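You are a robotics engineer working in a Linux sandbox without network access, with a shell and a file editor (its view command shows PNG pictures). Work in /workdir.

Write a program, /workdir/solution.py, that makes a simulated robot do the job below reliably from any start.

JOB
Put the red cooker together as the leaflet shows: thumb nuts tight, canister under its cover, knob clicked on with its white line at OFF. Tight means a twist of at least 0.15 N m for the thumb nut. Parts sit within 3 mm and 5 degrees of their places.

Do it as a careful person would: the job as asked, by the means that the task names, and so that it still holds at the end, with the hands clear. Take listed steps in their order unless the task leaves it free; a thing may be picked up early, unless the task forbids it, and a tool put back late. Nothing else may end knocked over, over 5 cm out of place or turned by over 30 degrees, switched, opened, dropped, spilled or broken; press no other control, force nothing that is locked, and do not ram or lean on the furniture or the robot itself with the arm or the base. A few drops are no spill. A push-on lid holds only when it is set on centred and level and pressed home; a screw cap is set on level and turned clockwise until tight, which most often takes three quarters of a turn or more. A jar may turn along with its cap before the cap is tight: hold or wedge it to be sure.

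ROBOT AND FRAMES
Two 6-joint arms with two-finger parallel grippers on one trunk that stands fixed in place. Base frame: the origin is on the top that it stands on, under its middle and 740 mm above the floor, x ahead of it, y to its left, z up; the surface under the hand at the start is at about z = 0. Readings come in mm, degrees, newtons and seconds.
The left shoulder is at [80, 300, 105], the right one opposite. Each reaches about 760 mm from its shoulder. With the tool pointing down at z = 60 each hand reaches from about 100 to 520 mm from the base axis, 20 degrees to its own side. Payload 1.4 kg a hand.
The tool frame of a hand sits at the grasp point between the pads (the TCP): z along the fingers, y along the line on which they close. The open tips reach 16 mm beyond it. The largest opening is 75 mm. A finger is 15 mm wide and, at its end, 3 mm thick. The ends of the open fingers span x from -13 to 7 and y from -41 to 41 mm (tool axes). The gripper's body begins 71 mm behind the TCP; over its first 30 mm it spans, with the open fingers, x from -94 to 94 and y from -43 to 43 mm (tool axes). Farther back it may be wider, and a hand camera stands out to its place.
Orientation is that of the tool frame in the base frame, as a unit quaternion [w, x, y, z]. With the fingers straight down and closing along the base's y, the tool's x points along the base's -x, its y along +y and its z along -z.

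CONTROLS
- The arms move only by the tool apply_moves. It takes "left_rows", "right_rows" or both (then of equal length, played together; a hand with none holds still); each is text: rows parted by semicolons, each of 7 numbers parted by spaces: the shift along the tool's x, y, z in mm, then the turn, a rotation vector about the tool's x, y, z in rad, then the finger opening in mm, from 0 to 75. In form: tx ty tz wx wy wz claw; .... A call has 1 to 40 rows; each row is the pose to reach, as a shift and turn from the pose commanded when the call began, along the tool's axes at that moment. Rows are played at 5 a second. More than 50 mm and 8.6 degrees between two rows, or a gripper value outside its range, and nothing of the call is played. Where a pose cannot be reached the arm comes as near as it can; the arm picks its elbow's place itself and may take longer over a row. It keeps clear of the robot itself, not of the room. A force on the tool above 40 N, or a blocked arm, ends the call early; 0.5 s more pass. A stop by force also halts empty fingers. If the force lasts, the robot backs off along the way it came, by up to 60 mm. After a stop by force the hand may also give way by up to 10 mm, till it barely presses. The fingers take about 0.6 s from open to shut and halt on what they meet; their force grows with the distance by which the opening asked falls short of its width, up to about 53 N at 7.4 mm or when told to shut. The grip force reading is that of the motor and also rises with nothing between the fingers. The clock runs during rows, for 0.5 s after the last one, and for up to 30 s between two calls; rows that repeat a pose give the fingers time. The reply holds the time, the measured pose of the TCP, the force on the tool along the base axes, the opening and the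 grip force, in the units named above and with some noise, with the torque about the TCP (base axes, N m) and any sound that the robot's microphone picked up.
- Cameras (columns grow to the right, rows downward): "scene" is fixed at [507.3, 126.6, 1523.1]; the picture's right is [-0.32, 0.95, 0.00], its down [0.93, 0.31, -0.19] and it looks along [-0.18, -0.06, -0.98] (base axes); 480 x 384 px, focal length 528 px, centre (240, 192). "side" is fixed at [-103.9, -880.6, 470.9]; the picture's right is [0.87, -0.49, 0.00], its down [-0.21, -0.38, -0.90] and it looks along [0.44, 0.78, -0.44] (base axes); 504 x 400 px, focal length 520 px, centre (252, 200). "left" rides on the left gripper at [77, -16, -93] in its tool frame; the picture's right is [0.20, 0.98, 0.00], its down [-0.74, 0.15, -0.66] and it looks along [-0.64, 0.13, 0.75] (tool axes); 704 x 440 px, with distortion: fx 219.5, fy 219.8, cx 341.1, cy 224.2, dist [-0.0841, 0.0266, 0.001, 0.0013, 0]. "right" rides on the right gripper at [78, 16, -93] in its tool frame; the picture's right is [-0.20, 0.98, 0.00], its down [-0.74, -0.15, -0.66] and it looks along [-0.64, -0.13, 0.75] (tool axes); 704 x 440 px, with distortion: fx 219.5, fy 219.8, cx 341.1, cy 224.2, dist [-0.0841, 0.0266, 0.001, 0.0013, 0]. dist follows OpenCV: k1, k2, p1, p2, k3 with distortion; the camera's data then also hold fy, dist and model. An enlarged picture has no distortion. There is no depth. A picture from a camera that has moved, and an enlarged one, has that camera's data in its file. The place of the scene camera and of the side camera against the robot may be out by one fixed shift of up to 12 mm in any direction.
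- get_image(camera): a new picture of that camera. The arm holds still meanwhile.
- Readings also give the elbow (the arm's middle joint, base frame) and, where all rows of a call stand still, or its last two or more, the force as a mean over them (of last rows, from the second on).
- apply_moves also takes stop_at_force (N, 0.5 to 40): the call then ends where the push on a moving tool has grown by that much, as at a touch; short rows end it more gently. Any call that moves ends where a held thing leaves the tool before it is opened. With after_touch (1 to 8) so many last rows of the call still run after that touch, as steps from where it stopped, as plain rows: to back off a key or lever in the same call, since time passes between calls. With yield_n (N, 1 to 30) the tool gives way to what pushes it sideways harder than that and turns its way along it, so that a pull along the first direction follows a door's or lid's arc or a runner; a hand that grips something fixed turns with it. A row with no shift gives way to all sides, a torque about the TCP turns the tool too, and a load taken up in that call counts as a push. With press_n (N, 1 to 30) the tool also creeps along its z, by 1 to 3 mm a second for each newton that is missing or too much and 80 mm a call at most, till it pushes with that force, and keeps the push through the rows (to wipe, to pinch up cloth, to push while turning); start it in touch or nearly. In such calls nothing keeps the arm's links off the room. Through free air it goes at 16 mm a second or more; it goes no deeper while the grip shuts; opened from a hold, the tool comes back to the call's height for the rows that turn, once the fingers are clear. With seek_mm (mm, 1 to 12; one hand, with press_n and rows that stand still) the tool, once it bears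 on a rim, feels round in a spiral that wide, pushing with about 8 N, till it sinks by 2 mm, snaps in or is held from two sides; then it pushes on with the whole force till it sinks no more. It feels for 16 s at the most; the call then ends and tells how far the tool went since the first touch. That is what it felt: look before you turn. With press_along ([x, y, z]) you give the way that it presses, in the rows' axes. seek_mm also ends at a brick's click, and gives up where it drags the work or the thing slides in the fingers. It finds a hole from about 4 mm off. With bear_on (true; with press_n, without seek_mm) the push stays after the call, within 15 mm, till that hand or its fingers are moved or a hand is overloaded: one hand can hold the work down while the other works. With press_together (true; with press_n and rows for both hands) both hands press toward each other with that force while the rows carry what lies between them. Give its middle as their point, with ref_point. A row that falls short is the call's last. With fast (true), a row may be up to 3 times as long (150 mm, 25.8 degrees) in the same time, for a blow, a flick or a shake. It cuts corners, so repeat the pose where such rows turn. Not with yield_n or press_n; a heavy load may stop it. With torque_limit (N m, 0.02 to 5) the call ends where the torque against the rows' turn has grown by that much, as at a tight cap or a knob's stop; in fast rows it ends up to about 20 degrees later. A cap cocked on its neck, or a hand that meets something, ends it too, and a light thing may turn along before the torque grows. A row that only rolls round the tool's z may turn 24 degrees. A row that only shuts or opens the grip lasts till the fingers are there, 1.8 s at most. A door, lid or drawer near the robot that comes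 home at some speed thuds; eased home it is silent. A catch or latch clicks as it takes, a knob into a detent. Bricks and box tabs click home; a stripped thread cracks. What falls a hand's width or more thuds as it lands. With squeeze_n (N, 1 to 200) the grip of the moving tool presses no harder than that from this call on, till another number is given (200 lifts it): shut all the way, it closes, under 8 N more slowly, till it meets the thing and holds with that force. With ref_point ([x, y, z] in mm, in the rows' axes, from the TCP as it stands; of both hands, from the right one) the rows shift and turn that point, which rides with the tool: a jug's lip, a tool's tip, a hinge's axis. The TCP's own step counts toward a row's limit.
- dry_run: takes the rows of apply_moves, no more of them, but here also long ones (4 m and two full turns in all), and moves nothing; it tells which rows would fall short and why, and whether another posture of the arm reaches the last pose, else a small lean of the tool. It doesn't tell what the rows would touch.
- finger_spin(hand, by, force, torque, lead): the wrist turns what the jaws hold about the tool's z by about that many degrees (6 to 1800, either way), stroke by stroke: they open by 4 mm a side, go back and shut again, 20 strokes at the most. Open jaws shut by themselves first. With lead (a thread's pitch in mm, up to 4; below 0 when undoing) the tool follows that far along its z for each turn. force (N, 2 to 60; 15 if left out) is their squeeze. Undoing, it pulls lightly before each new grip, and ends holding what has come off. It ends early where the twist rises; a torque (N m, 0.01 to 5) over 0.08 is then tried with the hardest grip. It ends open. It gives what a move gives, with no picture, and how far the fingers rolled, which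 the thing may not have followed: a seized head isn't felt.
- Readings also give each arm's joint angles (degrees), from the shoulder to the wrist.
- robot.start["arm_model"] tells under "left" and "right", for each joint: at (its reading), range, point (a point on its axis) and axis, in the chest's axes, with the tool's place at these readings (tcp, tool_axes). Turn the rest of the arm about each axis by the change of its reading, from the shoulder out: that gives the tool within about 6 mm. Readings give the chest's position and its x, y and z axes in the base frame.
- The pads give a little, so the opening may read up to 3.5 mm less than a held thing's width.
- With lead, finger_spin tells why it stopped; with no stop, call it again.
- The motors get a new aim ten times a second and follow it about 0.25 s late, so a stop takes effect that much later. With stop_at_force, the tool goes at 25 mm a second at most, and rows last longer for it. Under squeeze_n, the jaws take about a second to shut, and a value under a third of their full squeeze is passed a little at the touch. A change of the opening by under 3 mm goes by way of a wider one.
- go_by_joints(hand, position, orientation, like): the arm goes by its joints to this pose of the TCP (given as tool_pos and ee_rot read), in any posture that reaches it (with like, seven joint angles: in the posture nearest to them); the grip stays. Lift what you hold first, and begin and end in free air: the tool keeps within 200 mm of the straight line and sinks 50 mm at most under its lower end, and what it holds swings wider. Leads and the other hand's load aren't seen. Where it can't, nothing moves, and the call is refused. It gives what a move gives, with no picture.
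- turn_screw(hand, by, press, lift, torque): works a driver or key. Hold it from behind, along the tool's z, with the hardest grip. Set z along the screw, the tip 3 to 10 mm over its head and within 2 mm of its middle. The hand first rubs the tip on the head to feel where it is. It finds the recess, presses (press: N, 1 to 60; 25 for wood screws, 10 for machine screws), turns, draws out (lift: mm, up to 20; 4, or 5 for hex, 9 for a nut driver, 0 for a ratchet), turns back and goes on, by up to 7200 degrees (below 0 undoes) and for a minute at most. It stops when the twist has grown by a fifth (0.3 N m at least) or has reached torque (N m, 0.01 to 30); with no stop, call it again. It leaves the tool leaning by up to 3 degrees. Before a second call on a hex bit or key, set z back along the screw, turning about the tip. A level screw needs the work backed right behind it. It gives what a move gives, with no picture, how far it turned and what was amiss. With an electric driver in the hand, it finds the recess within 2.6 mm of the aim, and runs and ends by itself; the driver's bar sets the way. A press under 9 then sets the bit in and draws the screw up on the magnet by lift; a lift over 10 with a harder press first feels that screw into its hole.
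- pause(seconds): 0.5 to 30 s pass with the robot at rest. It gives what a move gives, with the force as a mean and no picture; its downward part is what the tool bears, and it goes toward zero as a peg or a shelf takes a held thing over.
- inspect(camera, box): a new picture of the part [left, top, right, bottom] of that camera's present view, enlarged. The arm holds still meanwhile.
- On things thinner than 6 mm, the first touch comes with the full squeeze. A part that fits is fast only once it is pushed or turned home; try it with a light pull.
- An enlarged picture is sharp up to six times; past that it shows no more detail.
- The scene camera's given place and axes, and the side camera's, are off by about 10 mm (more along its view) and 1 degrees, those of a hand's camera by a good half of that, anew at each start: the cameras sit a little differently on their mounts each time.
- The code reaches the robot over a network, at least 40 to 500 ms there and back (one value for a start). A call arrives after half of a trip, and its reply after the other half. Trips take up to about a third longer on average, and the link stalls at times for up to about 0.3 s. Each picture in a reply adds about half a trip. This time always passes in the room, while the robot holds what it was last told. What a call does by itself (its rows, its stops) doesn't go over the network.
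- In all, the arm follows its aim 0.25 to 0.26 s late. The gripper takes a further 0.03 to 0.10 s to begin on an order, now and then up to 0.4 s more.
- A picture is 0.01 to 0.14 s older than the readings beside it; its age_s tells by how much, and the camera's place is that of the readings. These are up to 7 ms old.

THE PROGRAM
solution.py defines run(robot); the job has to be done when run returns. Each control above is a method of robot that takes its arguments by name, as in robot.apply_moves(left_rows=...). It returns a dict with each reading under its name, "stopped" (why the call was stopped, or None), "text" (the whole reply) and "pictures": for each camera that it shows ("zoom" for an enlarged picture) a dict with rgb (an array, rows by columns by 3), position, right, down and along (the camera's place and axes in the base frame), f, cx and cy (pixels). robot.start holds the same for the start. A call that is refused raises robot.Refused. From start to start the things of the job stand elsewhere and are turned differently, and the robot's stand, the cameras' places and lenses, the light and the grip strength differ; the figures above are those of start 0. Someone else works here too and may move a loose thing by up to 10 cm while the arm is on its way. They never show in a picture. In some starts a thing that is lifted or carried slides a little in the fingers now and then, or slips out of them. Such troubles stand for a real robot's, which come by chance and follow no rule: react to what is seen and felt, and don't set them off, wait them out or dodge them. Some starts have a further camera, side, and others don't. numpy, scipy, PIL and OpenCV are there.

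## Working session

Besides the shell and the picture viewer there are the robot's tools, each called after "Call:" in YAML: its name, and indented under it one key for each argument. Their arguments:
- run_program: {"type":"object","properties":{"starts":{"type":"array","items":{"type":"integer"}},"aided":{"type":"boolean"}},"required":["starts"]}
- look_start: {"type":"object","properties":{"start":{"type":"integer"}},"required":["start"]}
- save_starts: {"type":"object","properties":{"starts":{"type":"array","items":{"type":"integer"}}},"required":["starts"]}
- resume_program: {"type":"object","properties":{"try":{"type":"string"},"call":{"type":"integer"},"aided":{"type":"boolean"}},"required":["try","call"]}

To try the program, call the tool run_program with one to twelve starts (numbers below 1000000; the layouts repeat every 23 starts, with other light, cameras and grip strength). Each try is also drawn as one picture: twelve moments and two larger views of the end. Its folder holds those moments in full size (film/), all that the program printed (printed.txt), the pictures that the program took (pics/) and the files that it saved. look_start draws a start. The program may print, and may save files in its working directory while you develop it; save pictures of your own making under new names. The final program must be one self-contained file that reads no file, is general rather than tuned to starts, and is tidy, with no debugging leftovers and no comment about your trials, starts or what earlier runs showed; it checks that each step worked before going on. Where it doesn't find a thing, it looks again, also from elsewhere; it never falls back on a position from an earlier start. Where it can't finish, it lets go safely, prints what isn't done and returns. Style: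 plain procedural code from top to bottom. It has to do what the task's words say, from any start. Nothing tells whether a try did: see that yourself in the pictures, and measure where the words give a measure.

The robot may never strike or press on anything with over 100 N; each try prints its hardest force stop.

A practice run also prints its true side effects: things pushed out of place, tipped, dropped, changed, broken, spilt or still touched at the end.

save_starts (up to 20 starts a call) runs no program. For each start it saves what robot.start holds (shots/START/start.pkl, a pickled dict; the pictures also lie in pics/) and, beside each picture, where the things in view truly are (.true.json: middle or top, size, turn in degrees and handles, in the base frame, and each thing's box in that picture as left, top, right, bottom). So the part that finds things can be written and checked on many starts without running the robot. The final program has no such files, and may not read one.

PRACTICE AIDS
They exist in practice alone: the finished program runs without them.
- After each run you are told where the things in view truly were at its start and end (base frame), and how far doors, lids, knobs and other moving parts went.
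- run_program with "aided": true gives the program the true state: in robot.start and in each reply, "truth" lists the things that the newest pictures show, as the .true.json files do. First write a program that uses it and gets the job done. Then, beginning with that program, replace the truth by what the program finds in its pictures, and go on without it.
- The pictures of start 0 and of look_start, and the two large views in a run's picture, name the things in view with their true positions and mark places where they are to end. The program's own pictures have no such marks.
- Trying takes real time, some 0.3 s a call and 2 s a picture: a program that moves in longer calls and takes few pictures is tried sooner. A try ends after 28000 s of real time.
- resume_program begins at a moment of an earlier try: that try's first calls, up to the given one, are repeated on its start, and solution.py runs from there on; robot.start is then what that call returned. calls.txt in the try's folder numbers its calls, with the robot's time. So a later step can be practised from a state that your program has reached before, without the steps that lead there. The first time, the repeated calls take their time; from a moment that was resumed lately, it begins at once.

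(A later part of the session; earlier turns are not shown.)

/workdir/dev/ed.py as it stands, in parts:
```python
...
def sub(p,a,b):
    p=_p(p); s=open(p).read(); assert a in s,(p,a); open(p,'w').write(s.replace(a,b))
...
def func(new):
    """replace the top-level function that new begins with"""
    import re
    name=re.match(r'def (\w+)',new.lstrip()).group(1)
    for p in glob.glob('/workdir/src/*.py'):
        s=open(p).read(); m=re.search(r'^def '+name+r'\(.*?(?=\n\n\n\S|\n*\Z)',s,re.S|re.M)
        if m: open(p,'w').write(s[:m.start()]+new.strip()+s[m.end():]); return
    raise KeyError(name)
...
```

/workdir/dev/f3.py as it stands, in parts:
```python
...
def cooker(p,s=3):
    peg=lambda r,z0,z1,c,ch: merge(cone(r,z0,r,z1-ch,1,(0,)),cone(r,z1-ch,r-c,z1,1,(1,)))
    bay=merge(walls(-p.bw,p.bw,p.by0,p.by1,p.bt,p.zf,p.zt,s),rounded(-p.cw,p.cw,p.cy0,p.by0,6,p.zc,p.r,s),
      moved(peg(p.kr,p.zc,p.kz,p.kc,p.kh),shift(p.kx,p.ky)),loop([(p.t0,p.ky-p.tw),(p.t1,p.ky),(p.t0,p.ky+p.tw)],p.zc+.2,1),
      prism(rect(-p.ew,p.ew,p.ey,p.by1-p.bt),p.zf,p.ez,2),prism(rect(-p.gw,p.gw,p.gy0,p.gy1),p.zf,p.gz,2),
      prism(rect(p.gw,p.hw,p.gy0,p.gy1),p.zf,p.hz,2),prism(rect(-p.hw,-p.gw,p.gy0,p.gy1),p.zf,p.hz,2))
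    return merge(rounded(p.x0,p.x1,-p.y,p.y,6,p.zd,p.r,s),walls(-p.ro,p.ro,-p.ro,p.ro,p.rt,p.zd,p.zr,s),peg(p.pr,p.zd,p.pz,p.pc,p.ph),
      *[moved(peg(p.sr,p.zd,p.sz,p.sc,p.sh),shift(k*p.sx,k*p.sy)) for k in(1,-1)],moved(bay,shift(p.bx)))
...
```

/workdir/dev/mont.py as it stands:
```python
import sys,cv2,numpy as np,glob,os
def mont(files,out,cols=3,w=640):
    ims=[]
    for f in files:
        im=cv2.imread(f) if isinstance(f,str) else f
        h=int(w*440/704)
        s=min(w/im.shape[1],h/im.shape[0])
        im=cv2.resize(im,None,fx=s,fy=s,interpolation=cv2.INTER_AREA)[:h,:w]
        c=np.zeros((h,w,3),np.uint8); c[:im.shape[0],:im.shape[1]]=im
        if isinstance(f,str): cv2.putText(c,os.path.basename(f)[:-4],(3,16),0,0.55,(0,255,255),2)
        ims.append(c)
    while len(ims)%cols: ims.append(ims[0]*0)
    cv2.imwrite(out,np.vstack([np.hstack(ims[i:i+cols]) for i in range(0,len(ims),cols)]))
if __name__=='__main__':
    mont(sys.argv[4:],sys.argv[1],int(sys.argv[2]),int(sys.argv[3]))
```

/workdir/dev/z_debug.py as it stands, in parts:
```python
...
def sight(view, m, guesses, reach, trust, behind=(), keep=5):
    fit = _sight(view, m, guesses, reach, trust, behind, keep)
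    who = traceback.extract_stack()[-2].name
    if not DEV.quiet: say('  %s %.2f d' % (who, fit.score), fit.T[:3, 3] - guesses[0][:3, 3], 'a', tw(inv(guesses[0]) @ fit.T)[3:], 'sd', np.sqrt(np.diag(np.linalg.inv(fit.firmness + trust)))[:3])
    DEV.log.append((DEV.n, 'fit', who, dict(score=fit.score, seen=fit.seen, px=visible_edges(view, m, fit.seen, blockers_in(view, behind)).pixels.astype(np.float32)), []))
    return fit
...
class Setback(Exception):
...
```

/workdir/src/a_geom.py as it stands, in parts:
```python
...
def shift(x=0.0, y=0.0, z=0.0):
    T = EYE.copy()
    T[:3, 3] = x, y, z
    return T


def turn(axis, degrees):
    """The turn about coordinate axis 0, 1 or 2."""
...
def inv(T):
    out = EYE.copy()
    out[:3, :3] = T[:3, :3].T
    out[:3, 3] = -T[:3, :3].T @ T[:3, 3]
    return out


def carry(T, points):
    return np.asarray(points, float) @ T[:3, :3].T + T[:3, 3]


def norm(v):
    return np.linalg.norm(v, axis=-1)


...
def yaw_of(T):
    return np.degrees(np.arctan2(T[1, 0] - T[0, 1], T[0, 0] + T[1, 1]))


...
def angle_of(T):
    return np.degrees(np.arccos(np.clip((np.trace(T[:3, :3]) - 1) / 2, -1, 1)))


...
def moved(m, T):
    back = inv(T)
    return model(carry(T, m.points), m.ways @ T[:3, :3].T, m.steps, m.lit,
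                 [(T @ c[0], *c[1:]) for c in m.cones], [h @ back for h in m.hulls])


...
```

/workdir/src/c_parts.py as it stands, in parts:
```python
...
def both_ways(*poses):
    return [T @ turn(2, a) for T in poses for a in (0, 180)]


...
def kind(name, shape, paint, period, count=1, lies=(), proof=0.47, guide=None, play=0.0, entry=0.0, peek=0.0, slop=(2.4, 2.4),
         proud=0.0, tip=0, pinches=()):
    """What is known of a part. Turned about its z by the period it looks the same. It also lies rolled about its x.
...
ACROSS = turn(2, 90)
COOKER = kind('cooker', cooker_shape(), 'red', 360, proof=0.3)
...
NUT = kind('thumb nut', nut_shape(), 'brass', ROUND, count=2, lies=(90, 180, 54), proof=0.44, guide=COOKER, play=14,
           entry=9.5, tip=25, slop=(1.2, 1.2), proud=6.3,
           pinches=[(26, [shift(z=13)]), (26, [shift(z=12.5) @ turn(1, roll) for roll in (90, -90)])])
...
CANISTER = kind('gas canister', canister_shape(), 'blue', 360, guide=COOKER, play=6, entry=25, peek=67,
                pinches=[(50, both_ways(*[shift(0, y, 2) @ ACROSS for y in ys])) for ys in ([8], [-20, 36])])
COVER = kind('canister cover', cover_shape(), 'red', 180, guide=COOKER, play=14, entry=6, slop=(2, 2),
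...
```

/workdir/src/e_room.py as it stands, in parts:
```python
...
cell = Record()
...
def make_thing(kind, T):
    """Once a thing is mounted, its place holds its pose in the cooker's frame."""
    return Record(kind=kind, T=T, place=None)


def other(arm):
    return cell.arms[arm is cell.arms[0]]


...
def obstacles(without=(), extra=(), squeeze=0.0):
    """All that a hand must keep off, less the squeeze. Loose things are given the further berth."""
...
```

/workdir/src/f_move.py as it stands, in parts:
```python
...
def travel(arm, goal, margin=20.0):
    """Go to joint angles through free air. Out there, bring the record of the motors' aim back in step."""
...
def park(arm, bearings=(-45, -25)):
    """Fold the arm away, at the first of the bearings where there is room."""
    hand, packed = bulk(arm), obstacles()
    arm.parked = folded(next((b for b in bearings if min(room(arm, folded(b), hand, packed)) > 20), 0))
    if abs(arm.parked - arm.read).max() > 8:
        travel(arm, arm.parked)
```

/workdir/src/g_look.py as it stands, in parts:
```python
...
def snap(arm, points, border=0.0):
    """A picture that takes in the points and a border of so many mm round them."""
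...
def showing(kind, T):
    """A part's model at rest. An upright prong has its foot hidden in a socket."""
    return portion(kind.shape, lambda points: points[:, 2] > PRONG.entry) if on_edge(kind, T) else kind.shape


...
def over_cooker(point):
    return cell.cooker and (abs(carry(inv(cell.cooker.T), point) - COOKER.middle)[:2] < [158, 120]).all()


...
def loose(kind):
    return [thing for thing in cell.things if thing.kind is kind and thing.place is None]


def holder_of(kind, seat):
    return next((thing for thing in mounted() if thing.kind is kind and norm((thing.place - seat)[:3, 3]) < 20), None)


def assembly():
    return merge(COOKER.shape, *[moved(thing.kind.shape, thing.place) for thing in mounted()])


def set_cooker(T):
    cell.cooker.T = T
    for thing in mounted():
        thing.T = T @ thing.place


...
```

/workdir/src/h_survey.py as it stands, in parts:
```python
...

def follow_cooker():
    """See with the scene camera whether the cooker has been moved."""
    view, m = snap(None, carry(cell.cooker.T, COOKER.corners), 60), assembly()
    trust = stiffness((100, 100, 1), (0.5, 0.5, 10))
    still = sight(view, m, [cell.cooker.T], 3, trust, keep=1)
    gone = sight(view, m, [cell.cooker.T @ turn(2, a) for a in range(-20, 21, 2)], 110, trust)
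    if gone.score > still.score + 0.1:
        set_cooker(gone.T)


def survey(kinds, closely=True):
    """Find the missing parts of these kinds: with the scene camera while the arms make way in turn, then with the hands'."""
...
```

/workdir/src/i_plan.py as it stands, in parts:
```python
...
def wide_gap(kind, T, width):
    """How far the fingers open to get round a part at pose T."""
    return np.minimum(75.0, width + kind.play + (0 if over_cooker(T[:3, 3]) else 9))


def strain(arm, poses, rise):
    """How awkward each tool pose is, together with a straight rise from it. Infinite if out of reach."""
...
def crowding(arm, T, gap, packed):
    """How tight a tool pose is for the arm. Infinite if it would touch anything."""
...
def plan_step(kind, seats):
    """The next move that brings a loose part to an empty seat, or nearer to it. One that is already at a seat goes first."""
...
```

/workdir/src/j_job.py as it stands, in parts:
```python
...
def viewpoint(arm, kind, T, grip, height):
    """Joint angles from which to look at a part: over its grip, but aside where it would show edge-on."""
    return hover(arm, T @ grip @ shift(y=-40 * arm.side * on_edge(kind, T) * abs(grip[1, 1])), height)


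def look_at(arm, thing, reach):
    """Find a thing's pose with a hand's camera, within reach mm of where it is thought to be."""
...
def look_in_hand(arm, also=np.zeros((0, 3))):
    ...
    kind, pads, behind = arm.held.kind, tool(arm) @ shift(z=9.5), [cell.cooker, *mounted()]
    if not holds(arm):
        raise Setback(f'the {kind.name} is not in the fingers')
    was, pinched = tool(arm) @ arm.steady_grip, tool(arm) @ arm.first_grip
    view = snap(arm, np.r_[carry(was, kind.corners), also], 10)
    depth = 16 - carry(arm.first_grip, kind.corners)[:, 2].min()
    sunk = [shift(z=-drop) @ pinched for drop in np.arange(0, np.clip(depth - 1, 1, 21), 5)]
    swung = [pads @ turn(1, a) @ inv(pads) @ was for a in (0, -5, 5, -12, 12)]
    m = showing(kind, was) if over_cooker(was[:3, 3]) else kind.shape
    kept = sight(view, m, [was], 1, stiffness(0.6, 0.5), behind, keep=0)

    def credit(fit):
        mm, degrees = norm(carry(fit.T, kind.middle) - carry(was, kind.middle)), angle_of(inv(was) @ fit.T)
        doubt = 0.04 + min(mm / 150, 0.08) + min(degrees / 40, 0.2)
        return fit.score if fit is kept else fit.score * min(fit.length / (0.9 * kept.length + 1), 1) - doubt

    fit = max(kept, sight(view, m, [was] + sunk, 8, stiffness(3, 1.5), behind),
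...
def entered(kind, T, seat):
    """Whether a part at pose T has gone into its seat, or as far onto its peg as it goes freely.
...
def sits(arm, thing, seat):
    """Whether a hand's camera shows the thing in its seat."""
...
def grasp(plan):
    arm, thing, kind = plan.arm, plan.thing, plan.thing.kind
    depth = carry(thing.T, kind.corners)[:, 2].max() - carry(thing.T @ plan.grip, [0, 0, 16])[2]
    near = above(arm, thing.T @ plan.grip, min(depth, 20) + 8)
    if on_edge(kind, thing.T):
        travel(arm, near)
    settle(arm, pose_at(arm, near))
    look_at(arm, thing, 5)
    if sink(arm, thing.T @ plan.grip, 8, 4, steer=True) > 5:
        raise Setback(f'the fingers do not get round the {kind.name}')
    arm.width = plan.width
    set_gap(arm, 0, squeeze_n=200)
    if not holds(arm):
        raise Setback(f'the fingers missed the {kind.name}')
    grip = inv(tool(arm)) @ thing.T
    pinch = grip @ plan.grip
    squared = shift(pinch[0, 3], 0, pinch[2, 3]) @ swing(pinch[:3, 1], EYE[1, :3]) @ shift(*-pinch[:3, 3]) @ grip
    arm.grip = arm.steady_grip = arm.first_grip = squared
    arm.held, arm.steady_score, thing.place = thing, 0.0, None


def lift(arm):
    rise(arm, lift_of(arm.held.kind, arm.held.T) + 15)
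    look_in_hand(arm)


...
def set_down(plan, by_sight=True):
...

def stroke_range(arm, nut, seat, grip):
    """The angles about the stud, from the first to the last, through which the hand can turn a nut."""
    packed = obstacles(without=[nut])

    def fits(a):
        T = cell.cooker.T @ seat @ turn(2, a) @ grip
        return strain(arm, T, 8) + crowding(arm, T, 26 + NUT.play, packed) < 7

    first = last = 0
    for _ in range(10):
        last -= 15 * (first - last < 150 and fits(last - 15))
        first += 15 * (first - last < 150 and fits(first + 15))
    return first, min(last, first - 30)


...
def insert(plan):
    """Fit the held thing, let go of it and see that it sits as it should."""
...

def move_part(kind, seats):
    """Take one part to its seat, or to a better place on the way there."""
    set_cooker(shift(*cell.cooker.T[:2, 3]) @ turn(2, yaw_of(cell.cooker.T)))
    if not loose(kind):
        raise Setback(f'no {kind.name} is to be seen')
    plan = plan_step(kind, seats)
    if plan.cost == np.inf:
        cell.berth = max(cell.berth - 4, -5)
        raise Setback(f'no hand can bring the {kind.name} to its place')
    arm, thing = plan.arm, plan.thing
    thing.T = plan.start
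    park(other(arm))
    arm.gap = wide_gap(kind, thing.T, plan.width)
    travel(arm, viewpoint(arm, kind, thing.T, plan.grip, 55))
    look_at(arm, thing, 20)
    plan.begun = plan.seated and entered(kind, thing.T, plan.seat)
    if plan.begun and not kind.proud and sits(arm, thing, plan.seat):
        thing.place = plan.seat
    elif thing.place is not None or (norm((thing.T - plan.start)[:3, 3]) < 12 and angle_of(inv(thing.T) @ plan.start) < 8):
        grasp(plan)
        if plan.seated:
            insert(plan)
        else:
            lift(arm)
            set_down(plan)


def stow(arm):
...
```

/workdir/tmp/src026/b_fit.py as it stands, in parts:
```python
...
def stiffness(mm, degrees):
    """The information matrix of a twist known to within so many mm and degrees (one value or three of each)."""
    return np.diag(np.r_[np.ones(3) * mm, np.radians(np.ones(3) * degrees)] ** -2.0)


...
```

```bash
cd /workdir; cat src/a_geom.py src/b_fit.py; cat dev/z_debug.py; cat build.sh; cat dev/ed.py
```

```text
"""Puts the red table cooker together in the order of its leaflet.

Every part has an edge model that is fitted to the pictures. The scene camera finds the parts,
the hand cameras guide each grip and each insertion, and every step is checked by sight.
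Lengths are in mm, angles in degrees unless they are part of a twist, poses are 4 x 4 matrices.
"""
import heapq
from types import SimpleNamespace as Record

import cv2
import numpy as np
from scipy.optimize import least_squares
from scipy.spatial import ConvexHull
from scipy.spatial.transform import Rotation

cv2.setNumThreads(1)


# ---------------------------------------------------------------- poses

EYE = np.eye(4)
UP = np.array([0.0, 0.0, 1.0])


def shift(x=0.0, y=0.0, z=0.0):
    T = EYE.copy()
    T[:3, 3] = x, y, z
    return T


def turn(axis, degrees):
    """The turn about coordinate axis 0, 1 or 2."""
    c, s = np.cos(np.radians(degrees)), np.sin(np.radians(degrees))
    i, j = (axis + 1) % 3, (axis + 2) % 3
    T = EYE.copy()
    T[i, i], T[i, j], T[j, i], T[j, j] = c, -s, s, c
    return T


def from_twist(v):
    """The pose for a shift v[:3] and a rotation vector v[3:] in radians."""
    T = shift(*v[:3])
    T[:3, :3] = cv2.Rodrigues(np.array(v[3:6], float))[0]
    return T


def to_twist(T):
    return np.r_[T[:3, 3], Rotation.from_matrix(T[:3, :3]).as_rotvec()]


def inv(T):
    out = EYE.copy()
    out[:3, :3] = T[:3, :3].T
    out[:3, 3] = -T[:3, :3].T @ T[:3, 3]
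    return out


def carry(T, points):
    return np.asarray(points, float) @ T[:3, :3].T + T[:3, 3]


def norm(v):
    return np.linalg.norm(v, axis=-1)


def unit(v):
    return v / np.maximum(norm(v), 1e-9)[..., None]


def wrap(degrees, period=360.0):
    return (degrees + period / 2) % period - period / 2


def yaw_of(T):
    return np.degrees(np.arctan2(T[1, 0] - T[0, 1], T[0, 0] + T[1, 1]))


def tilt_of(T):
    return np.degrees(np.arccos(np.clip(T[2, 2], -1, 1)))


def angle_of(T):
    return np.degrees(np.arccos(np.clip((np.trace(T[:3, :3]) - 1) / 2, -1, 1)))


def swing(a, b):
    """The shortest turn that takes direction a to direction b."""
    axis = np.cross(a, b)
    return from_twist(np.r_[0, 0, 0, unit(axis) * np.arctan2(norm(axis), np.dot(a, b))])


# ---------------------------------------------------------------- edge models
# A model holds points on its sharp edges with their directions and spacings, its cones (whose
# outline depends on the eye) and convex hulls that hide what lies behind them. An edge is "lit"
# (1 or -1) if its left or right side is known to be the brighter one.

def model(points=(), ways=(), steps=0.0, lit=0.0, cones=(), hulls=()):
    points = np.reshape(points, (-1, 3))
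    each = np.ones(len(points))
    return Record(points=points, ways=np.reshape(ways, (-1, 3)), steps=steps * each, lit=lit * each,
                  cones=list(cones), hulls=list(hulls))


def merge(*models):
    arrays = [np.concatenate([getattr(m, key) for m in models]) for key in ('points', 'ways', 'steps', 'lit')]
    return model(*arrays, [c for m in models for c in m.cones], [h for m in models for h in m.hulls])


def moved(m, T):
    back = inv(T)
    return model(carry(T, m.points), m.ways @ T[:3, :3].T, m.steps, m.lit,
                 [(T @ c[0], *c[1:]) for c in m.cones], [h @ back for h in m.hulls])


def portion(m, keep):
    """The model with only those edges whose points pass the test."""
    k = keep(m.points)
    return model(m.points[k], m.ways[k], m.steps[k], m.lit[k], [c for c in m.cones if keep(c[0][None, :3, 3])[0]], m.hulls)


def line(a, b, step, lit=0):
    a, b = np.array(a, float), np.array(b, float)
    n = max(1, round(norm(b - a) / step))
    along = (np.arange(n)[:, None] + 0.5) / n
    return model(a + along * (b - a), np.tile(unit(b - a), (n, 1)), step, lit)


def loop(outline, z, step, lit=0):
    return merge(*[line([*a, z], [*b, z], step, lit) for a, b in zip(outline, np.roll(outline, -1, 0))])


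def solid(outline, z0, z1):
    """A prism without edges, over a convex outline that runs counter-clockwise."""
    a = np.array(outline, float)
    out = unit(np.roll(a, -1, 0) - a) @ [[0, -1], [1, 0]]
    sides = np.c_[out, np.zeros(len(a)), -(out * a).sum(1)]
    return model(hulls=[np.r_[sides, [[0, 0, 1, -z1], [0, 0, -1, z0]]]])


def cage(outline, z0, z1, step):
    return merge(loop(outline, z0, step), loop(outline, z1, step), *[line([*p, z0], [*p, z1], step) for p in outline])


def prism(outline, z0, z1, step):
    return merge(solid(outline, z0, z1), cage(outline, z0, z1, step))


def rect(x0, x1, y0, y1):
    return [(x0, y0), (x1, y0), (x1, y1), (x0, y1)]


def walls(x0, x1, y0, y1, thick, z0, z1, step):
    """Four walls inside a rectangle."""
    inner = x0 + thick, x1 - thick, y0 + thick, y1 - thick
    sides = (x0, inner[0], y0, y1), (inner[1], x1, y0, y1), (x0, x1, y0, inner[2]), (x0, x1, inner[3], y1)
    return merge(cage(rect(x0, x1, y0, y1), z0, z1, step), cage(rect(*inner), z0, z1, step),
                 *[solid(rect(*side), z0, z1) for side in sides])


def circle(r, z, step, lit=0):
    n = max(8, round(2 * np.pi * r / step))
    a = np.arange(n) * 2 * np.pi / n
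    return model(np.c_[r * np.cos(a), r * np.sin(a), np.full(n, z)], np.c_[-np.sin(a), np.cos(a), np.zeros(n)], step, lit)


def cone(r0, z0, r1, z1, step, rims=(0, 1)):
    a = np.arange(20) * np.pi / 10
    slope = (r1 - r0) / (z1 - z0)
    sides = np.c_[np.cos(a), np.sin(a), np.full(20, -slope), np.full(20, slope * z0 - 0.987 * r0)]
    body = model(cones=[(EYE, r0, z0, r1, z1, step)], hulls=[np.r_[sides, [[0, 0, 1, -z1], [0, 0, -1, z0]]]])
    return merge(body, *[circle(*((r0, z0), (r1, z1))[k], step) for k in rims])


def hull(points):
    return model(hulls=[np.unique(ConvexHull(points).equations.round(6), axis=0)])


def rounded(x0, x1, y0, y1, z0, z1, r, step):
    """A box with rounded edges: these show only where they form its outline."""
    middle, half = np.array([x0 + x1, y0 + y1, z0 + z1]) / 2, np.array([x1 - x0, y1 - y0, z1 - z0]) / 2 - r
    signs = np.array([[x, y, z] for x in (-1, 1) for y in (-1, 1) for z in (-1, 1)])
    box = hull([middle + s * (half + r * axis) for s in signs for axis in np.eye(3)])
    box.cones = [(shift(*(middle + s * half)) @ swing(UP, np.eye(3)[k]), r, 0, r, 2 * half[k], step)
                 for k in range(3) for s in signs if s[k] < 0 and (k == 2 or s[2] > 0)]
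    return box


def edges_from(m, eye):
    """The model's sharp edges together with its cones' outlines as seen from the eye."""
    lines = [m]
    for T, r0, z0, r1, z1, step in m.cones:
        x, y, z = carry(inv(T), eye)
        ratio = (r0 + (r1 - r0) * (z - z0) / (z1 - z0)) / max(np.hypot(x, y), 1e-6)
        if abs(ratio) < 1:
            for a in np.arctan2(y, x) + np.arccos(ratio) * np.array([1, -1]):
                ends = carry(T, [[r * np.cos(a), r * np.sin(a), h] for r, h in ((r0, z0), (r1, z1))])
                lines.append(line(*ends, step))
    return merge(*lines)


def hidden(hulls, points, eye, skin=0.15):
    """Which points lie behind one of the hulls."""
    out = np.zeros(len(points), bool)
    for planes in hulls:
        a = planes[:, :3] @ points.T + planes[:, 3:] + skin
        b = (planes[:, :3] @ eye + planes[:, 3] + skin)[:, None]
        t = a / (a - b + 1e-12)
        out |= np.where(a > b, t, 0).max(0, initial=0) < np.where(a <= b, t, 1).min(0, initial=1)
    return out


# ---------------------------------------------------------------- pictures and model fitting

def make_view(picture):
    """A picture without distortion, with the camera's pose as the robot gives it."""
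    T = shift(*picture['position'])
    T[:3, :3] = Rotation.from_matrix(np.c_[picture['right'], picture['down'], picture['along']]).as_matrix()
    rgb = np.ascontiguousarray(picture['rgb'])
    return Record(rgb=rgb, T=T, f=picture['f'], centre=np.array([picture['cx'], picture['cy']]) - 0.5,
                  size=np.array(rgb.shape[1::-1]), slopes={})


def project(view, points):
    """Pixels of points given in the camera's frame."""
    return view.centre + view.f * points[..., :2] / np.maximum(points[..., 2:], 1e-3)


def slopes(view, blur):
    """Per pixel: the colour gradient's outer product in units of the grain, and the brightness gradient."""
    if blur not in view.slopes:
        smooth = cv2.GaussianBlur(np.sqrt(view.rgb.astype(np.float32) + 4), (0, 0), blur)
        gx, gy = cv2.Scharr(smooth, -1, 1, 0), cv2.Scharr(smooth, -1, 0, 1)
        ones = np.ones((1, 3), np.float32)
        tensor = cv2.merge([cv2.transform(a * b, ones) for a, b in ((gx, gx), (gx, gy), (gy, gy))])
        grain = np.median(tensor[::3, ::3, 0] + tensor[::3, ::3, 2]) + (0.6 / blur) ** 2
        view.slopes[blur] = tensor / np.float32(grain), cv2.merge([cv2.transform(g, ones) for g in (gx, gy)])
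    return view.slopes[blur]


def edge_strength(view, blur, pixels, normals, lit):
    """How steep the picture is across each normal at the pixels, and how well that marks an edge (0 to 1)."""
    t, g = [cv2.remap(layer, pixels.astype(np.float32), None, cv2.INTER_LINEAR) for layer in slopes(view, blur)]
    nx, ny = normals[:, :1].astype(np.float32), normals[:, 1:].astype(np.float32)
    across = np.maximum(t[..., 0] * nx * nx + 2 * t[..., 1] * nx * ny + t[..., 2] * ny * ny, 0)
    aligned = np.square(np.square(across / (t[..., 0] + t[..., 2] + 1e-6)))
    right_way = lit[:, None] * (g[..., 0] * nx + g[..., 1] * ny) <= 0
    return np.sqrt(across), across / (across + 25) * aligned * right_way


def visible_edges(view, m, T, blockers=()):
    """The edge points of a model at pose T in the camera's frame that show, past the blockers' hulls."""
    eye = inv(T)[:3, 3]
    e = edges_from(m, eye)
    seen = carry(T, e.points)
    pixels = project(view, seen)
    along = project(view, seen + 0.1 * e.ways @ T[:3, :3].T) - pixels
    k = np.flatnonzero((seen[:, 2] > 25) & (pixels > 3).all(1) & (pixels < view.size - 4).all(1))
    k = k[~hidden(m.hulls, e.points[k], eye)]
    k = k[~hidden(blockers, seen[k], np.zeros(3))]
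    return Record(points=e.points[k], pixels=pixels[k], normals=unit(along[k]) @ [[0, 1], [-1, 0]],
                  weights=np.minimum(1, 10 * norm(along[k]) * e.steps[k] / 4), lit=e.lit[k])


def edge_peaks(view, edges, reach, blur):
    """The best few edges in the picture across each model edge: their offsets in pixels and their worth."""
    spacing = max(1.0, blur * 0.7)
    offsets = np.arange(-np.ceil(reach / spacing) - 1, np.ceil(reach / spacing) + 2) * spacing
    steep, worth = edge_strength(view, blur, edges.pixels[:, None] + offsets[:, None] * edges.normals[:, None],
                                 edges.normals, edges.lit)
    before, here, after = steep[:, :-2], steep[:, 1:-1], steep[:, 2:]
    worth = worth[:, 1:-1] * ((here > before) & (here >= after))
    places = offsets[1:-1] + spacing * np.clip(0.5 * (after - before) / (2 * here - before - after + 1e-6), -1, 1)
    best = np.argsort(-worth, axis=1)[:, :4]
    return np.take_along_axis(places, best, 1), np.take_along_axis(worth, best, 1)


def match(view, m, T, blockers=(), reach=1.5):
    """The share of the model's visible edges that the picture confirms, and their length."""
    edges = visible_edges(view, m, T, blockers)
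    if len(edges.points) < 8:
        return 0.0, 0.0
    places, worth = edge_peaks(view, edges, 2 * reach, 1.2)
    return np.average((worth * np.exp(-0.5 * (places / reach) ** 2)).max(1), weights=edges.weights, returned=True)


def slide(view, m, T, reach, blockers=(), count=1):
    """Swing the model about the camera, by up to reach pixels, to where its edges match best."""
    edges = visible_edges(view, m, T, blockers)
    if len(edges.points) < 8:
        return [(0.0, T)]
    blur = 1.2 if reach <= 24 else 2.0 if reach <= 60 else 3.5
    grid = np.arange(-(reach // (1.3 * blur)), reach // (1.3 * blur) + 1) * 1.3 * blur
    shifts = np.stack(np.meshgrid(grid, grid), -1).reshape(-1, 2)
    k = np.unique(np.linspace(0, len(edges.points) - 1, 250).astype(int))
    worth = edge_strength(view, blur, edges.pixels[k, None] + shifts, edges.normals[k], edges.lit[k])[1]
    scores = (edges.weights[k] @ worth / edges.weights[k].sum()).reshape(len(grid), -1)
    peaks = np.where(scores >= cv2.dilate(scores, np.ones((3, 3))), scores, 0).ravel()
    middle = edges.pixels.mean(0) - view.centre
    return [(peaks[i], swing(np.r_[middle, view.f], np.r_[middle + shifts[i], view.f]) @ T)
            for i in np.argsort(-peaks)[:count]]


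def stiffness(mm, degrees):
    """The information matrix of a twist known to within so many mm and degrees (one value or three of each)."""
    return np.diag(np.r_[np.ones(3) * mm, np.radians(np.ones(3) * degrees)] ** -2.0)


def refine(view, m, T, reaches=(12, 6, 3), blockers=(), prior=None, trust=None):
    """Fit the model's pose in the camera's frame to the edges. Gives the pose and its information matrix."""
    prior = T if prior is None else prior
    trust = stiffness(20, 10) if trust is None else trust
    normal_matrix = np.zeros((6, 6))
    for reach in reaches:
        edges = visible_edges(view, m, T, blockers)
        if len(edges.points) < 8:
            break
        places, worth = edge_peaks(view, edges, reach, 2.0 if reach > 8 else 1.2)
        for spread in reach * np.array([0.6, 0.5, 0.4, 0.33, 0.28]):
            seen = carry(T, edges.points)
            misses = places - ((project(view, seen) - edges.pixels) * edges.normals).sum(1)[:, None]
            votes = worth * np.exp(-0.5 * (misses / spread) ** 2)
            total = votes.sum(1)
            miss = (votes * misses).sum(1) / (total + 1e-9)
            weight = edges.weights * total / (total + 0.25) / (1.5 + spread) ** 2
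            pull = view.f / seen[:, 2:] * np.c_[edges.normals, -(edges.normals * seen[:, :2]).sum(1) / seen[:, 2]]
            pull = pull @ T[:3, :3]
            J = np.c_[pull, np.cross(edges.points, pull)]
            normal_matrix = J.T @ (J * weight[:, None])
            T = T @ from_twist(np.linalg.solve(normal_matrix + trust,
                                               J.T @ (weight * miss) + trust @ to_twist(inv(T) @ prior)))
    return T, normal_matrix


# ================= dev harness
import pickle, os, io, time, json, traceback, glob
np.set_printoptions(precision=2, suppress=True, linewidth=200)
KN = {'red cooker': COOKER, 'drip pan': PAN, 'thumb nut': NUT, 'burner base': BASE, 'flame ring': RING, 'burner cap': CAP, 'pot prong': PRONG,
      'control knob': KNOB, 'blue gas canister': CANISTER, 'canister cover': COVER}
KINDS_ = {k.name: k for k in KN.values()}
DEV = Record(log=[], n=0, truth=[], t0=time.time(), ck={}, overlay=True, quiet=False)
def tpose(t):
    k = KN[t['name']]; x, y, z = t['centre']
    if k is COOKER: return shift(x, y) @ turn(2, t['yaw']) @ shift(-46.3)
    return shift(x, y, z) @ turn(2, t['yaw']) @ shift(*-k.middle)
class Pk(pickle.Pickler):
    def persistent_id(self, o):
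        if isinstance(o, Record) and hasattr(o, 'paint') and KINDS_.get(o.name) is o: return o.name
        if isinstance(o, Spy): return 'robot'
class Upk(pickle.Unpickler):
    def persistent_load(self, i): return KINDS_.get(i)
import builtins
OUT = io.StringIO()
def print(*a, **k): builtins.print(*a, **k, file=OUT)
def say(*a): print('[%d]' % DEV.n, *a)
class Spy:
    def __init__(s, r): s.r = r; s.start = r.start; s.Refused = r.Refused; s.keep('start', {}, r.start)
    def keep(s, name, kw, r):
        d = {k: v for k, v in r.items() if k != 'pictures'}
        d['pictures'] = {c: {k: v for k, v in p.items() if k != 'rgb'} for c, p in r.get('pictures', {}).items()}
        if r.get('truth'):
            DEV.truth = r['truth']
        DEV.log.append((DEV.n, name, kw, d, [(a.aim.copy(), a.sag.copy()) for a in getattr(cell, 'arms', [])]))
        if name != 'start':
            odd = [l for l in r.get('text', '').split('\n') if l and not l.startswith(('time_s', 'left_', 'right_', 'chest', 'left joints', 'right joints', 'stops so far'))]
            if (odd or r.get('stopped')) and name != 'inspect': say('!!', name, r.get('stopped'), ' / '.join(odd)[:300])
    def __getattr__(s, name):
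        def f(**kw):
            DEV.n += 1; assert time.time() - DEV.t0 < 5000, 'too slow'
            try: r = getattr(s.r, name)(**kw)
            except s.Refused as e:
                say('REFUSED', name, e); DEV.log.append((DEV.n, name, kw, dict(refused=str(e)), [])); raise
            s.keep(name, kw, r); return r
        return f
def tw(T): return to_twist(T) * [1, 1, 1, 57.3, 57.3, 57.3]
_sight = sight
def sight(view, m, guesses, reach, trust, behind=(), keep=5):
    fit = _sight(view, m, guesses, reach, trust, behind, keep)
    who = traceback.extract_stack()[-2].name
    if not DEV.quiet: say('  %s %.2f d' % (who, fit.score), fit.T[:3, 3] - guesses[0][:3, 3], 'a', tw(inv(guesses[0]) @ fit.T)[3:], 'sd', np.sqrt(np.diag(np.linalg.inv(fit.firmness + trust)))[:3])
    DEV.log.append((DEV.n, 'fit', who, dict(score=fit.score, seen=fit.seen, px=visible_edges(view, m, fit.seen, blockers_in(view, behind)).pixels.astype(np.float32)), []))
    return fit
def traced(name):
    f = globals()[name]
    def g(*a, **k):
        if name == 'plan_step':
            b = io.BytesIO(); Pk(b).dump(vars(cell)); open('ck%04d.pkl' % DEV.n, 'wb').write(b.getvalue())
        r = f(*a, **k)
        if name == 'plan_step' and r.cost < 1e9:
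            say('PLAN %s %s cost %.1f' % (a[0].name, r.arm.name, r.cost), 'from', r.start[:3, 3], 'tilt %.0f' % tilt_of(r.start), 'to', r.end[:3, 3], 'seated', r.seated, 'lean %.0f' % np.degrees(np.arcsin(-r.grip[2, 0])), 'w', r.width, 't=%.0f cpu=%.0f' % (time.time() - DEV.t0, time.process_time()))
        if name == 'adjust': say('adjust', cell.cooker.T[:2, 3], '%.1f' % yaw_of(cell.cooker.T), *[np.r_[x.offsets, x.drift].round(1) for x in cell.arms], tw(inv(cell.given_scene) @ cell.scene))
        if name == 'set_gap' and not DEV.quiet: say('  gap', a[1], '->', finger_gap(a[0]), cell.reply[a[0].name + '_grasp_force'])
        if name == 'sink': say('  sink left %.1f' % r, cell.reply[a[0].name + '_force'], (tool(a[0]) - a[1])[:2, 3])
        if name == 'swoop': say('  swoop', tw(inv(a[1]) @ tool(a[0])))
        if name == 'off_seat' and r[0] < 25: say('  off_seat', r, tw(inv(cell.cooker.T @ a[2]) @ a[1]), [(t['centre'], t['yaw'], t['tilt']) for t in DEV.truth if KN.get(t['name']) is a[0] and norm(t['centre'] - a[1][:3, 3]) < 40])
        if name == 'stroke_range': say('  strokes', r)
        if name == 'twist_on' and DEV.ck.get('tw') != DEV.n: DEV.ck['tw'] = DEV.n; print('%.2f' % r, end=' ')
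        if name in ('insert', 'set_down'):
            say('TRUE', [(t['centre'], t['yaw'], t['tilt'], {k: v for k, v in t.items() if k not in ('name', 'centre', 'yaw', 'tilt', 'size', 'foot_top_z')}) for t in DEV.truth if KN.get(t['name']) is a[0].thing.kind or t['name'] == 'red cooker'])
        return r
    globals()[name] = g
for _n in ('plan_step', 'adjust', 'set_gap', 'insert', 'set_down', 'sink', 'swoop', 'off_seat', 'stroke_range', 'twist_on'): traced(_n)
_search = search
def search(arm, kinds, on_cooker=False):
    n = len(cell.things); _search(arm, kinds, on_cooker)
    def err(th):
        ts = [t for t in DEV.truth if KN.get(t['name']) is th.kind]
        if not ts: return '?'
        t = min(ts, key=lambda t: norm(t['centre'] - middle_of(th)))
        return '%.0f' % norm(t['centre'] - middle_of(th)) + ('/y%.0f' % wrap(yaw_of(th.T) - t['yaw'], th.kind.period) if th.kind.period > ROUND else '') + ('/t%.0f:%.0f' % (tilt_of(th.T), t['tilt']) if max(t['tilt'], tilt_of(th.T)) > 4 else '')
    say('SEARCH', arm and arm.name, ' '.join(t.kind.name.split()[-1] + ' ' + err(t) for t in cell.things[n:]), '| missing', [k.name for k in kinds if missing(k)])
class Setback(Exception):
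    def __init__(s, text): say('SETBACK', text); super().__init__(text); DEV.ck['sb'] = DEV.ck.get('sb', 0) + 1; assert DEV.ck['sb'] < 11, 'too many setbacks'
_run = run
def run(robot):
    try:
        if RESUME:
            DEV.n = RESUME[1]
            vars(cell).update(Upk(open('/workdir/runs/%s/ck%04d.pkl' % tuple(RESUME), 'rb')).load()); cell.robot = Spy(robot)
            cell.berth = 3
            for a in cell.arms: vars(a).update({**vars(make_arm(a.name, a.side)), **vars(a)})
            globals().update(wake=lambda r: None, get_ready=lambda: None)
            if 'experiment' in globals(): return experiment()
        _run(Spy(robot))
    except Exception:
        print(traceback.format_exc())
    finally:
        say('END t=%.0f cpu=%.0f' % (time.time() - DEV.t0, time.process_time()))
        open('dev.txt', 'w').write(OUT.getvalue())
        pickle.dump(DEV.log, open('log.pkl', 'wb'))
#!/bin/bash
# build.sh final | build.sh [run call [experiment.py]]
cd /workdir; cat src/[a-y]_*.py > solution.py
[ "$1" = final ] && exit
cat dev/z_debug.py >> solution.py
if [ -n "$2" ]; then echo "RESUME = ('$1', $2)" >> solution.py; else echo "RESUME = None" >> solution.py; fi
[ -n "$ONLY" ] && echo "STEPS[:] = [s for s in STEPS if s[0].name.split()[-1] in '$ONLY'.split()]" >> solution.py
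[ -n "$3" ] && cat dev/xl.py dev/$3 >> solution.py
python3 -c "import solution"
import glob
def _p(p): return glob.glob('/workdir/src/'+p+'_*.py')[0] if len(p)==1 else p
def sub(p,a,b):
    p=_p(p); s=open(p).read(); assert a in s,(p,a); open(p,'w').write(s.replace(a,b))
def between(p,a,b,new):
    p=_p(p); s=open(p).read(); i=s.index(a); j=s.index(b,i) if b else len(s); open(p,'w').write(s[:i]+new+s[j:])
def func(new):
    """replace the top-level function that new begins with"""
    import re
    name=re.match(r'def (\w+)',new.lstrip()).group(1)
    for p in glob.glob('/workdir/src/*.py'):
        s=open(p).read(); m=re.search(r'^def '+name+r'\(.*?(?=\n\n\n\S|\n*\Z)',s,re.S|re.M)
        if m: open(p,'w').write(s[:m.start()]+new.strip()+s[m.end():]); return
    raise KeyError(name)
def drop(name):
    import re
    for p in glob.glob('/workdir/src/*.py'):
        s=open(p).read(); m=re.search(r'^def '+name+r'\(.*?(\n\n\n(?=\S)|\Z)',s,re.S|re.M)
        if m: open(p,'w').write((s[:m.start()]+s[m.end():]).rstrip()+'\n'); return
    raise KeyError(name)
```

```bash
cd /workdir; cp -r src src_027; cd dev; cat > e1.py <<'EOF'
from ed import *
sub('j', "m = showing(kind, was) if over_cooker(was[:3, 3]) else kind.shape", "m = showing(kind, was) if over_cooker(was[:3, 3]) and arm.width > 50 else kind.shape")
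sub('c', "2.65", "2.95")
# looks
sub('e', '''    """Once a thing is mounted, its place holds its pose in the cooker's frame."""
    return Record(kind=kind, T=T, place=None)''', '''    """Once a thing is mounted, its place holds its pose in the cooker's frame. Looks are counted anew after each grasp."""
    return Record(kind=kind, T=T, place=None, looks=0)''')
sub('j', "arm.held, arm.steady_score, thing.place = thing, 0.0, None", "arm.held, arm.steady_score, thing.place, thing.looks = thing, 0.0, None, 0")
func('''
def move_part(kind, seats):
    """Take one part to its seat, or to a better place on the way there, unless a close look upsets the plan."""
    set_cooker(shift(*cell.cooker.T[:2, 3]) @ turn(2, yaw_of(cell.cooker.T)))
    if not loose(kind):
        raise Setback(f'no {kind.name} is to be seen')
    plan = plan_step(kind, seats)
    if plan.cost == np.inf:
        cell.berth = max(cell.berth - 4, -5)
        raise Setback(f'no hand can bring the {kind.name} to its place')
    arm, thing = plan.arm, plan.thing
    thing.T = plan.start
    park(other(arm))
    arm.gap = wide_gap(kind, thing.T, plan.width)
    travel(arm, viewpoint(arm, kind, thing.T, plan.grip, 55))
    look_at(arm, thing, wide=True)
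    plan.begun = plan.seated and entered(kind, thing.T, plan.seat)
    if plan.begun and not kind.proud and sits(arm, thing, plan.seat):
        thing.place = plan.seat
    elif thing.place is not None or as_planned(plan, seats):
        grasp(plan)
        if plan.seated:
            insert(plan)
        else:
            lift(arm)
            set_down(plan)
''')
sub('j', "def move_part(kind, seats):", '''def as_planned(plan, seats):
    """Whether a loose thing lies about as the plan has it. With each look, more leeway is given."""
    thing = plan.thing
    thing.looks += 1
    if not plan.begun and any(entered(thing.kind, thing.T, seat) and not holder_of(thing.kind, seat) for seat in seats):
        return False
    change = inv(plan.start) @ thing.T
    return norm(change[:3, 3]) < 8 + 4 * thing.looks and angle_of(change) < 5 + 3 * thing.looks


def move_part(kind, seats):''')
func('''
def stroke_range(arm, nut, seat, grip):
    """The angles about the stud, from the first to the last, through which the hand can turn a nut with ease."""
    packed = obstacles(without=[nut])

    def cost(a):
        T = cell.cooker.T @ seat @ turn(2, a) @ grip
        return strain(arm, T, 8) if crowding(arm, T, 26 + NUT.play, packed) < np.inf else np.inf

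    first = last = 0
    while first - last < 150 and min(cost(first + 15), cost(last - 15)) < (7 if first - last < 60 else 2):
        first, last = (first + 15, last) if cost(first + 15) < cost(last - 15) else (first, last - 15)
    return first, min(last, first - 30)
''')
func('''
def follow_cooker():
    """See with the scene camera whether the cooker has been moved."""
    view, m = snap(None, carry(cell.cooker.T, COOKER.corners), 60), assembly()
    trust = stiffness((100, 100, 1), (0.5, 0.5, 10))
    still = sight(view, m, [cell.cooker.T], 3, trust, keep=1)
    gone = sight(view, m, [cell.cooker.T @ turn(2, a) for a in range(-20, 21, 2)], 110, trust)
    fit = gone if gone.score > still.score + 0.03 else still
    if fit.score > 0.35:
        set_cooker(fit.T)
''')
sub('c', "pinches=[(50, both_ways(*[shift(0, y, 2) @ ACROSS for y in ys])) for ys in ([8], [-20, 36])])",
 "pinches=[(50, both_ways(*[shift(0, y, z) @ ACROSS for y in ys]))\n                         for ys, z in (([8], -4), ([8], 2), ([-20, 36], 2))])")
EOF
python3 e1.py; cat dv.py; cat p9.py; grep -h "sink left" ../runs/027_start*/dev.txt | awk '{print}' | head -0; ls ../runs/027_start55 | head -30
```

```text
import pickle,glob,sys,os
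os.environ.setdefault('OPENBLAS_NUM_THREADS','1')
for _f in sorted(glob.glob('/workdir/src/[a-y]_*.py')): exec(compile(open(_f).read(),_f,'exec'))
from mont import mont
np.set_printoptions(precision=2,suppress=True,linewidth=200)
def draw(view,m,T,blockers=(),im=None,col=(0,255,0),s=2):
    if im is None: im=cv2.resize((255*(view.rgb[...,::-1]/255.)**0.7).astype(np.uint8),None,fx=s,fy=s,interpolation=cv2.INTER_CUBIC)
    e=visible_edges(view,m,T,blockers)
    for p in e.pixels: cv2.circle(im,tuple(np.round(((p+.5)*s-.5)*4).astype(int).tolist()),5,col,-1,cv2.LINE_AA,2)
    return im
def load(run): return pickle.load(open(f'/workdir/runs/{run}/log.pkl','rb'))
def truth_pose(L,name,k=0):
    t=[t for t in L[0][2]['truth'] if t['name']==name][k]
    return shift(*t['centre'][:2],t['centre'][2]-t['size'][2]/2 if name!='red cooker' else 0)@turn(2,t['yaw'])
def zooms(L):
    out=[];last=None
    for i,(n,k,r) in enumerate(L):
        if 'left_tool_pos' in r: last=r
        if n=='inspect':
            v=make_view(r['pictures']['zoom']); v.cam=k['camera']; v.r=last; v.i=i; v.box=k['box']; out.append(v)
    return out
def toolpose(r,h):
    q=r[h+'_ee_rot']; T=shift(*r[h+'_tool_pos']); T[:3,:3]=Rotation.from_quat([*q[1:],q[0]]).as_matrix(); return T
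def ortho(view,T,x0,x1,y0,y1,z,s=4,grid=10):
    X,Y=np.meshgrid(np.arange(x0,x1,1/s),np.arange(y1,y0,-1/s))
    px=project(view,carry(T,np.stack([X,Y,X*0+z],-1))).astype(np.float32)
    im=cv2.remap((255*(view.rgb[...,::-1]/255.)**0.7).astype(np.uint8),px,None,cv2.INTER_CUBIC); o=im.copy()
    for x in range(int(np.ceil(x0/grid))*grid,int(x1),grid):
        u=int((x-x0)*s); cv2.line(o,(u,0),(u,9999),(255,255,0),1)
    for y in range(int(np.ceil(y0/grid))*grid,int(y1),grid):
        v=int((y1-y)*s); cv2.line(o,(0,v),(9999,v),(255,255,0),1)
    im=cv2.addWeighted(im,.75,o,.25,0)
    for x in range(int(np.ceil(x0/grid/2))*grid*2,int(x1),grid*2): cv2.putText(im,str(x),(int((x-x0)*s)-8,12),0,.4,(0,255,255),1)
    for y in range(int(np.ceil(y0/grid/2))*grid*2,int(y1),grid*2): cv2.putText(im,str(y),(0,int((y1-y)*s)+4),0,.4,(0,255,255),1)
    return im

def rviews(run):
    """views of a run made with the harness, by call number"""
    run=glob.glob(f'/workdir/runs/{run}')[0]; L=pickle.load(open(run+'/log.pkl','rb'))
    Z=sorted(glob.glob(run+'/pics/*zoom.png'),key=lambda s:int(s.split('/')[-1].split('_')[0])); C=[e[0] for e in L if e[1]=='inspect' and 'refused' not in e[3]]; Z=dict(zip(C,Z[-len(C):]))
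    out={}; last=None
    for e in L:
        if 'left_tool_pos' in e[3]: last=e[3]
        if e[1]=='inspect' and e[0] in Z:
            v=make_view(dict(e[3]['pictures']['zoom'],rgb=cv2.imread(Z[e[0]])[...,::-1])); v.cam=e[2]['camera']; v.r=last; v.state=e[4]; v.n=e[0]; v.given=v.T; v.who=[x[2] for x in L if x[0]==e[0] and x[1]=='fit']; out[e[0]]=v
    return L,out
class Upk(pickle.Unpickler):
    def persistent_load(self,i): return next((k for k in globals().values() if isinstance(k,Record) and getattr(k,'name',0)==i and hasattr(k,'paint')),None)
def restore(run,n=None):
    run=glob.glob(f'/workdir/runs/{run}')[0]; fs=sorted(glob.glob(run+'/ck*.pkl')); fs=[f for f in fs if n is None or int(f[-8:-4])<=n] or fs[:1]
    vars(cell).update(Upk(open(fs[-1],'rb')).load()); cell.berth=3
    for a in cell.arms: vars(a).update({**vars(make_arm(a.name,a.side)),**vars(a)})
def dress(v):
    arm=v.arm=next((a for a in cell.arms if a.name==v.cam),None); v.screens=[]; cell.reply=v.r
    if arm:
        arm.read=v.read=joints_for(arm.side,v.given@inv(arm.given_mount)); v.screens=hulls_at(finger_hulls(finger_gap(arm)),inv(arm.mount))
    v.T=eye_of(arm); return v
def tw(T): return to_twist(T)*[1,1,1,57.3,57.3,57.3]

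def mosaic(run):
    """the 25 scene tiles of a run as one view (cached)"""
    run=os.path.basename(glob.glob(f'/workdir/runs/{run}')[0]); f=f'/workdir/tmp/mos_{run}.pkl'
    if os.path.exists(f): return pickle.load(open(f,'rb'))
    L=pickle.load(open(f'/workdir/runs/{run}/log.pkl','rb')); lens=L[0][3]['pictures']['scene']
    Z=sorted(glob.glob(f'/workdir/runs/{run}/pics/*zoom.png'),key=lambda s:int(s.split('/')[-1].split('_')[0]))
    im=np.zeros((1843,2304,3),np.uint8)
    I=[e for e in L if e[1]=='inspect']; k0=[e[2]['box'] for e in I].index([0,0,100,80])
    for z,e in list(zip(Z,I))[k0:k0+25]:
        p=e[3]['pictures']['zoom']; s=4.8*lens['f']/p['f']
        M=np.array([[s,0,lens['cx']*4.8-.5-s*(p['cx']-.5)],[0,s,lens['cy']*4.8-.5-s*(p['cy']-.5)]])
        cv2.warpAffine(cv2.imread(z)[...,::-1].copy(),M,(2304,1843),im,cv2.INTER_NEAREST,cv2.BORDER_TRANSPARENT)
    out=dict(lens,rgb=im,f=4.8*lens['f'],cx=4.8*lens['cx'],cy=4.8*lens['cy']),L[0][3],[e[3] for e in L if e[0]<I[k0][0] and 'left_tool_pos' in e[3]][-1]
    pickle.dump(out,open(f,'wb')); return out
from dv import *
import time
def show(run,n,kind):
    restore(run,n)
    for cell.berth in 3,-1,-5:
        t=time.time(); p=plan_step(kind,dict((k.name,s) for k,s in STEPS)[kind.name])
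        print(run,cell.berth,p.cost,'%.0fs'%(time.time()-t),p.cost<1e9 and (p.arm.name,p.width,p.seated,joints_at(p.arm,p.start@p.grip),np.degrees(np.arcsin(-p.grip[2,0])).round(),p.end[:3,3],angle_of(p.tipped).round(),room(p.arm,joints_at(p.arm,p.start@p.grip),hand_balls(p.arm.side,p.width+20),obstacles([p.thing]),True)))
        if p.cost<1e9: break
if __name__=='__main__':
    show('023_start37',407,RING); show('023_start37',421,RING); show('023_start32',205,NUT)
calls.txt
ck0089.pkl
ck0125.pkl
ck0128.pkl
ck0130.pkl
ck0132.pkl
ck0134.pkl
ck0226.pkl
ck0238.pkl
ck0248.pkl
ck0258.pkl
ck0268.pkl
ck0278.pkl
ck0280.pkl
ck0287.pkl
ck0291.pkl
ck0295.pkl
ck0299.pkl
dev.txt
film
film.png
log.pkl
pics
printed.txt
solution.py
```

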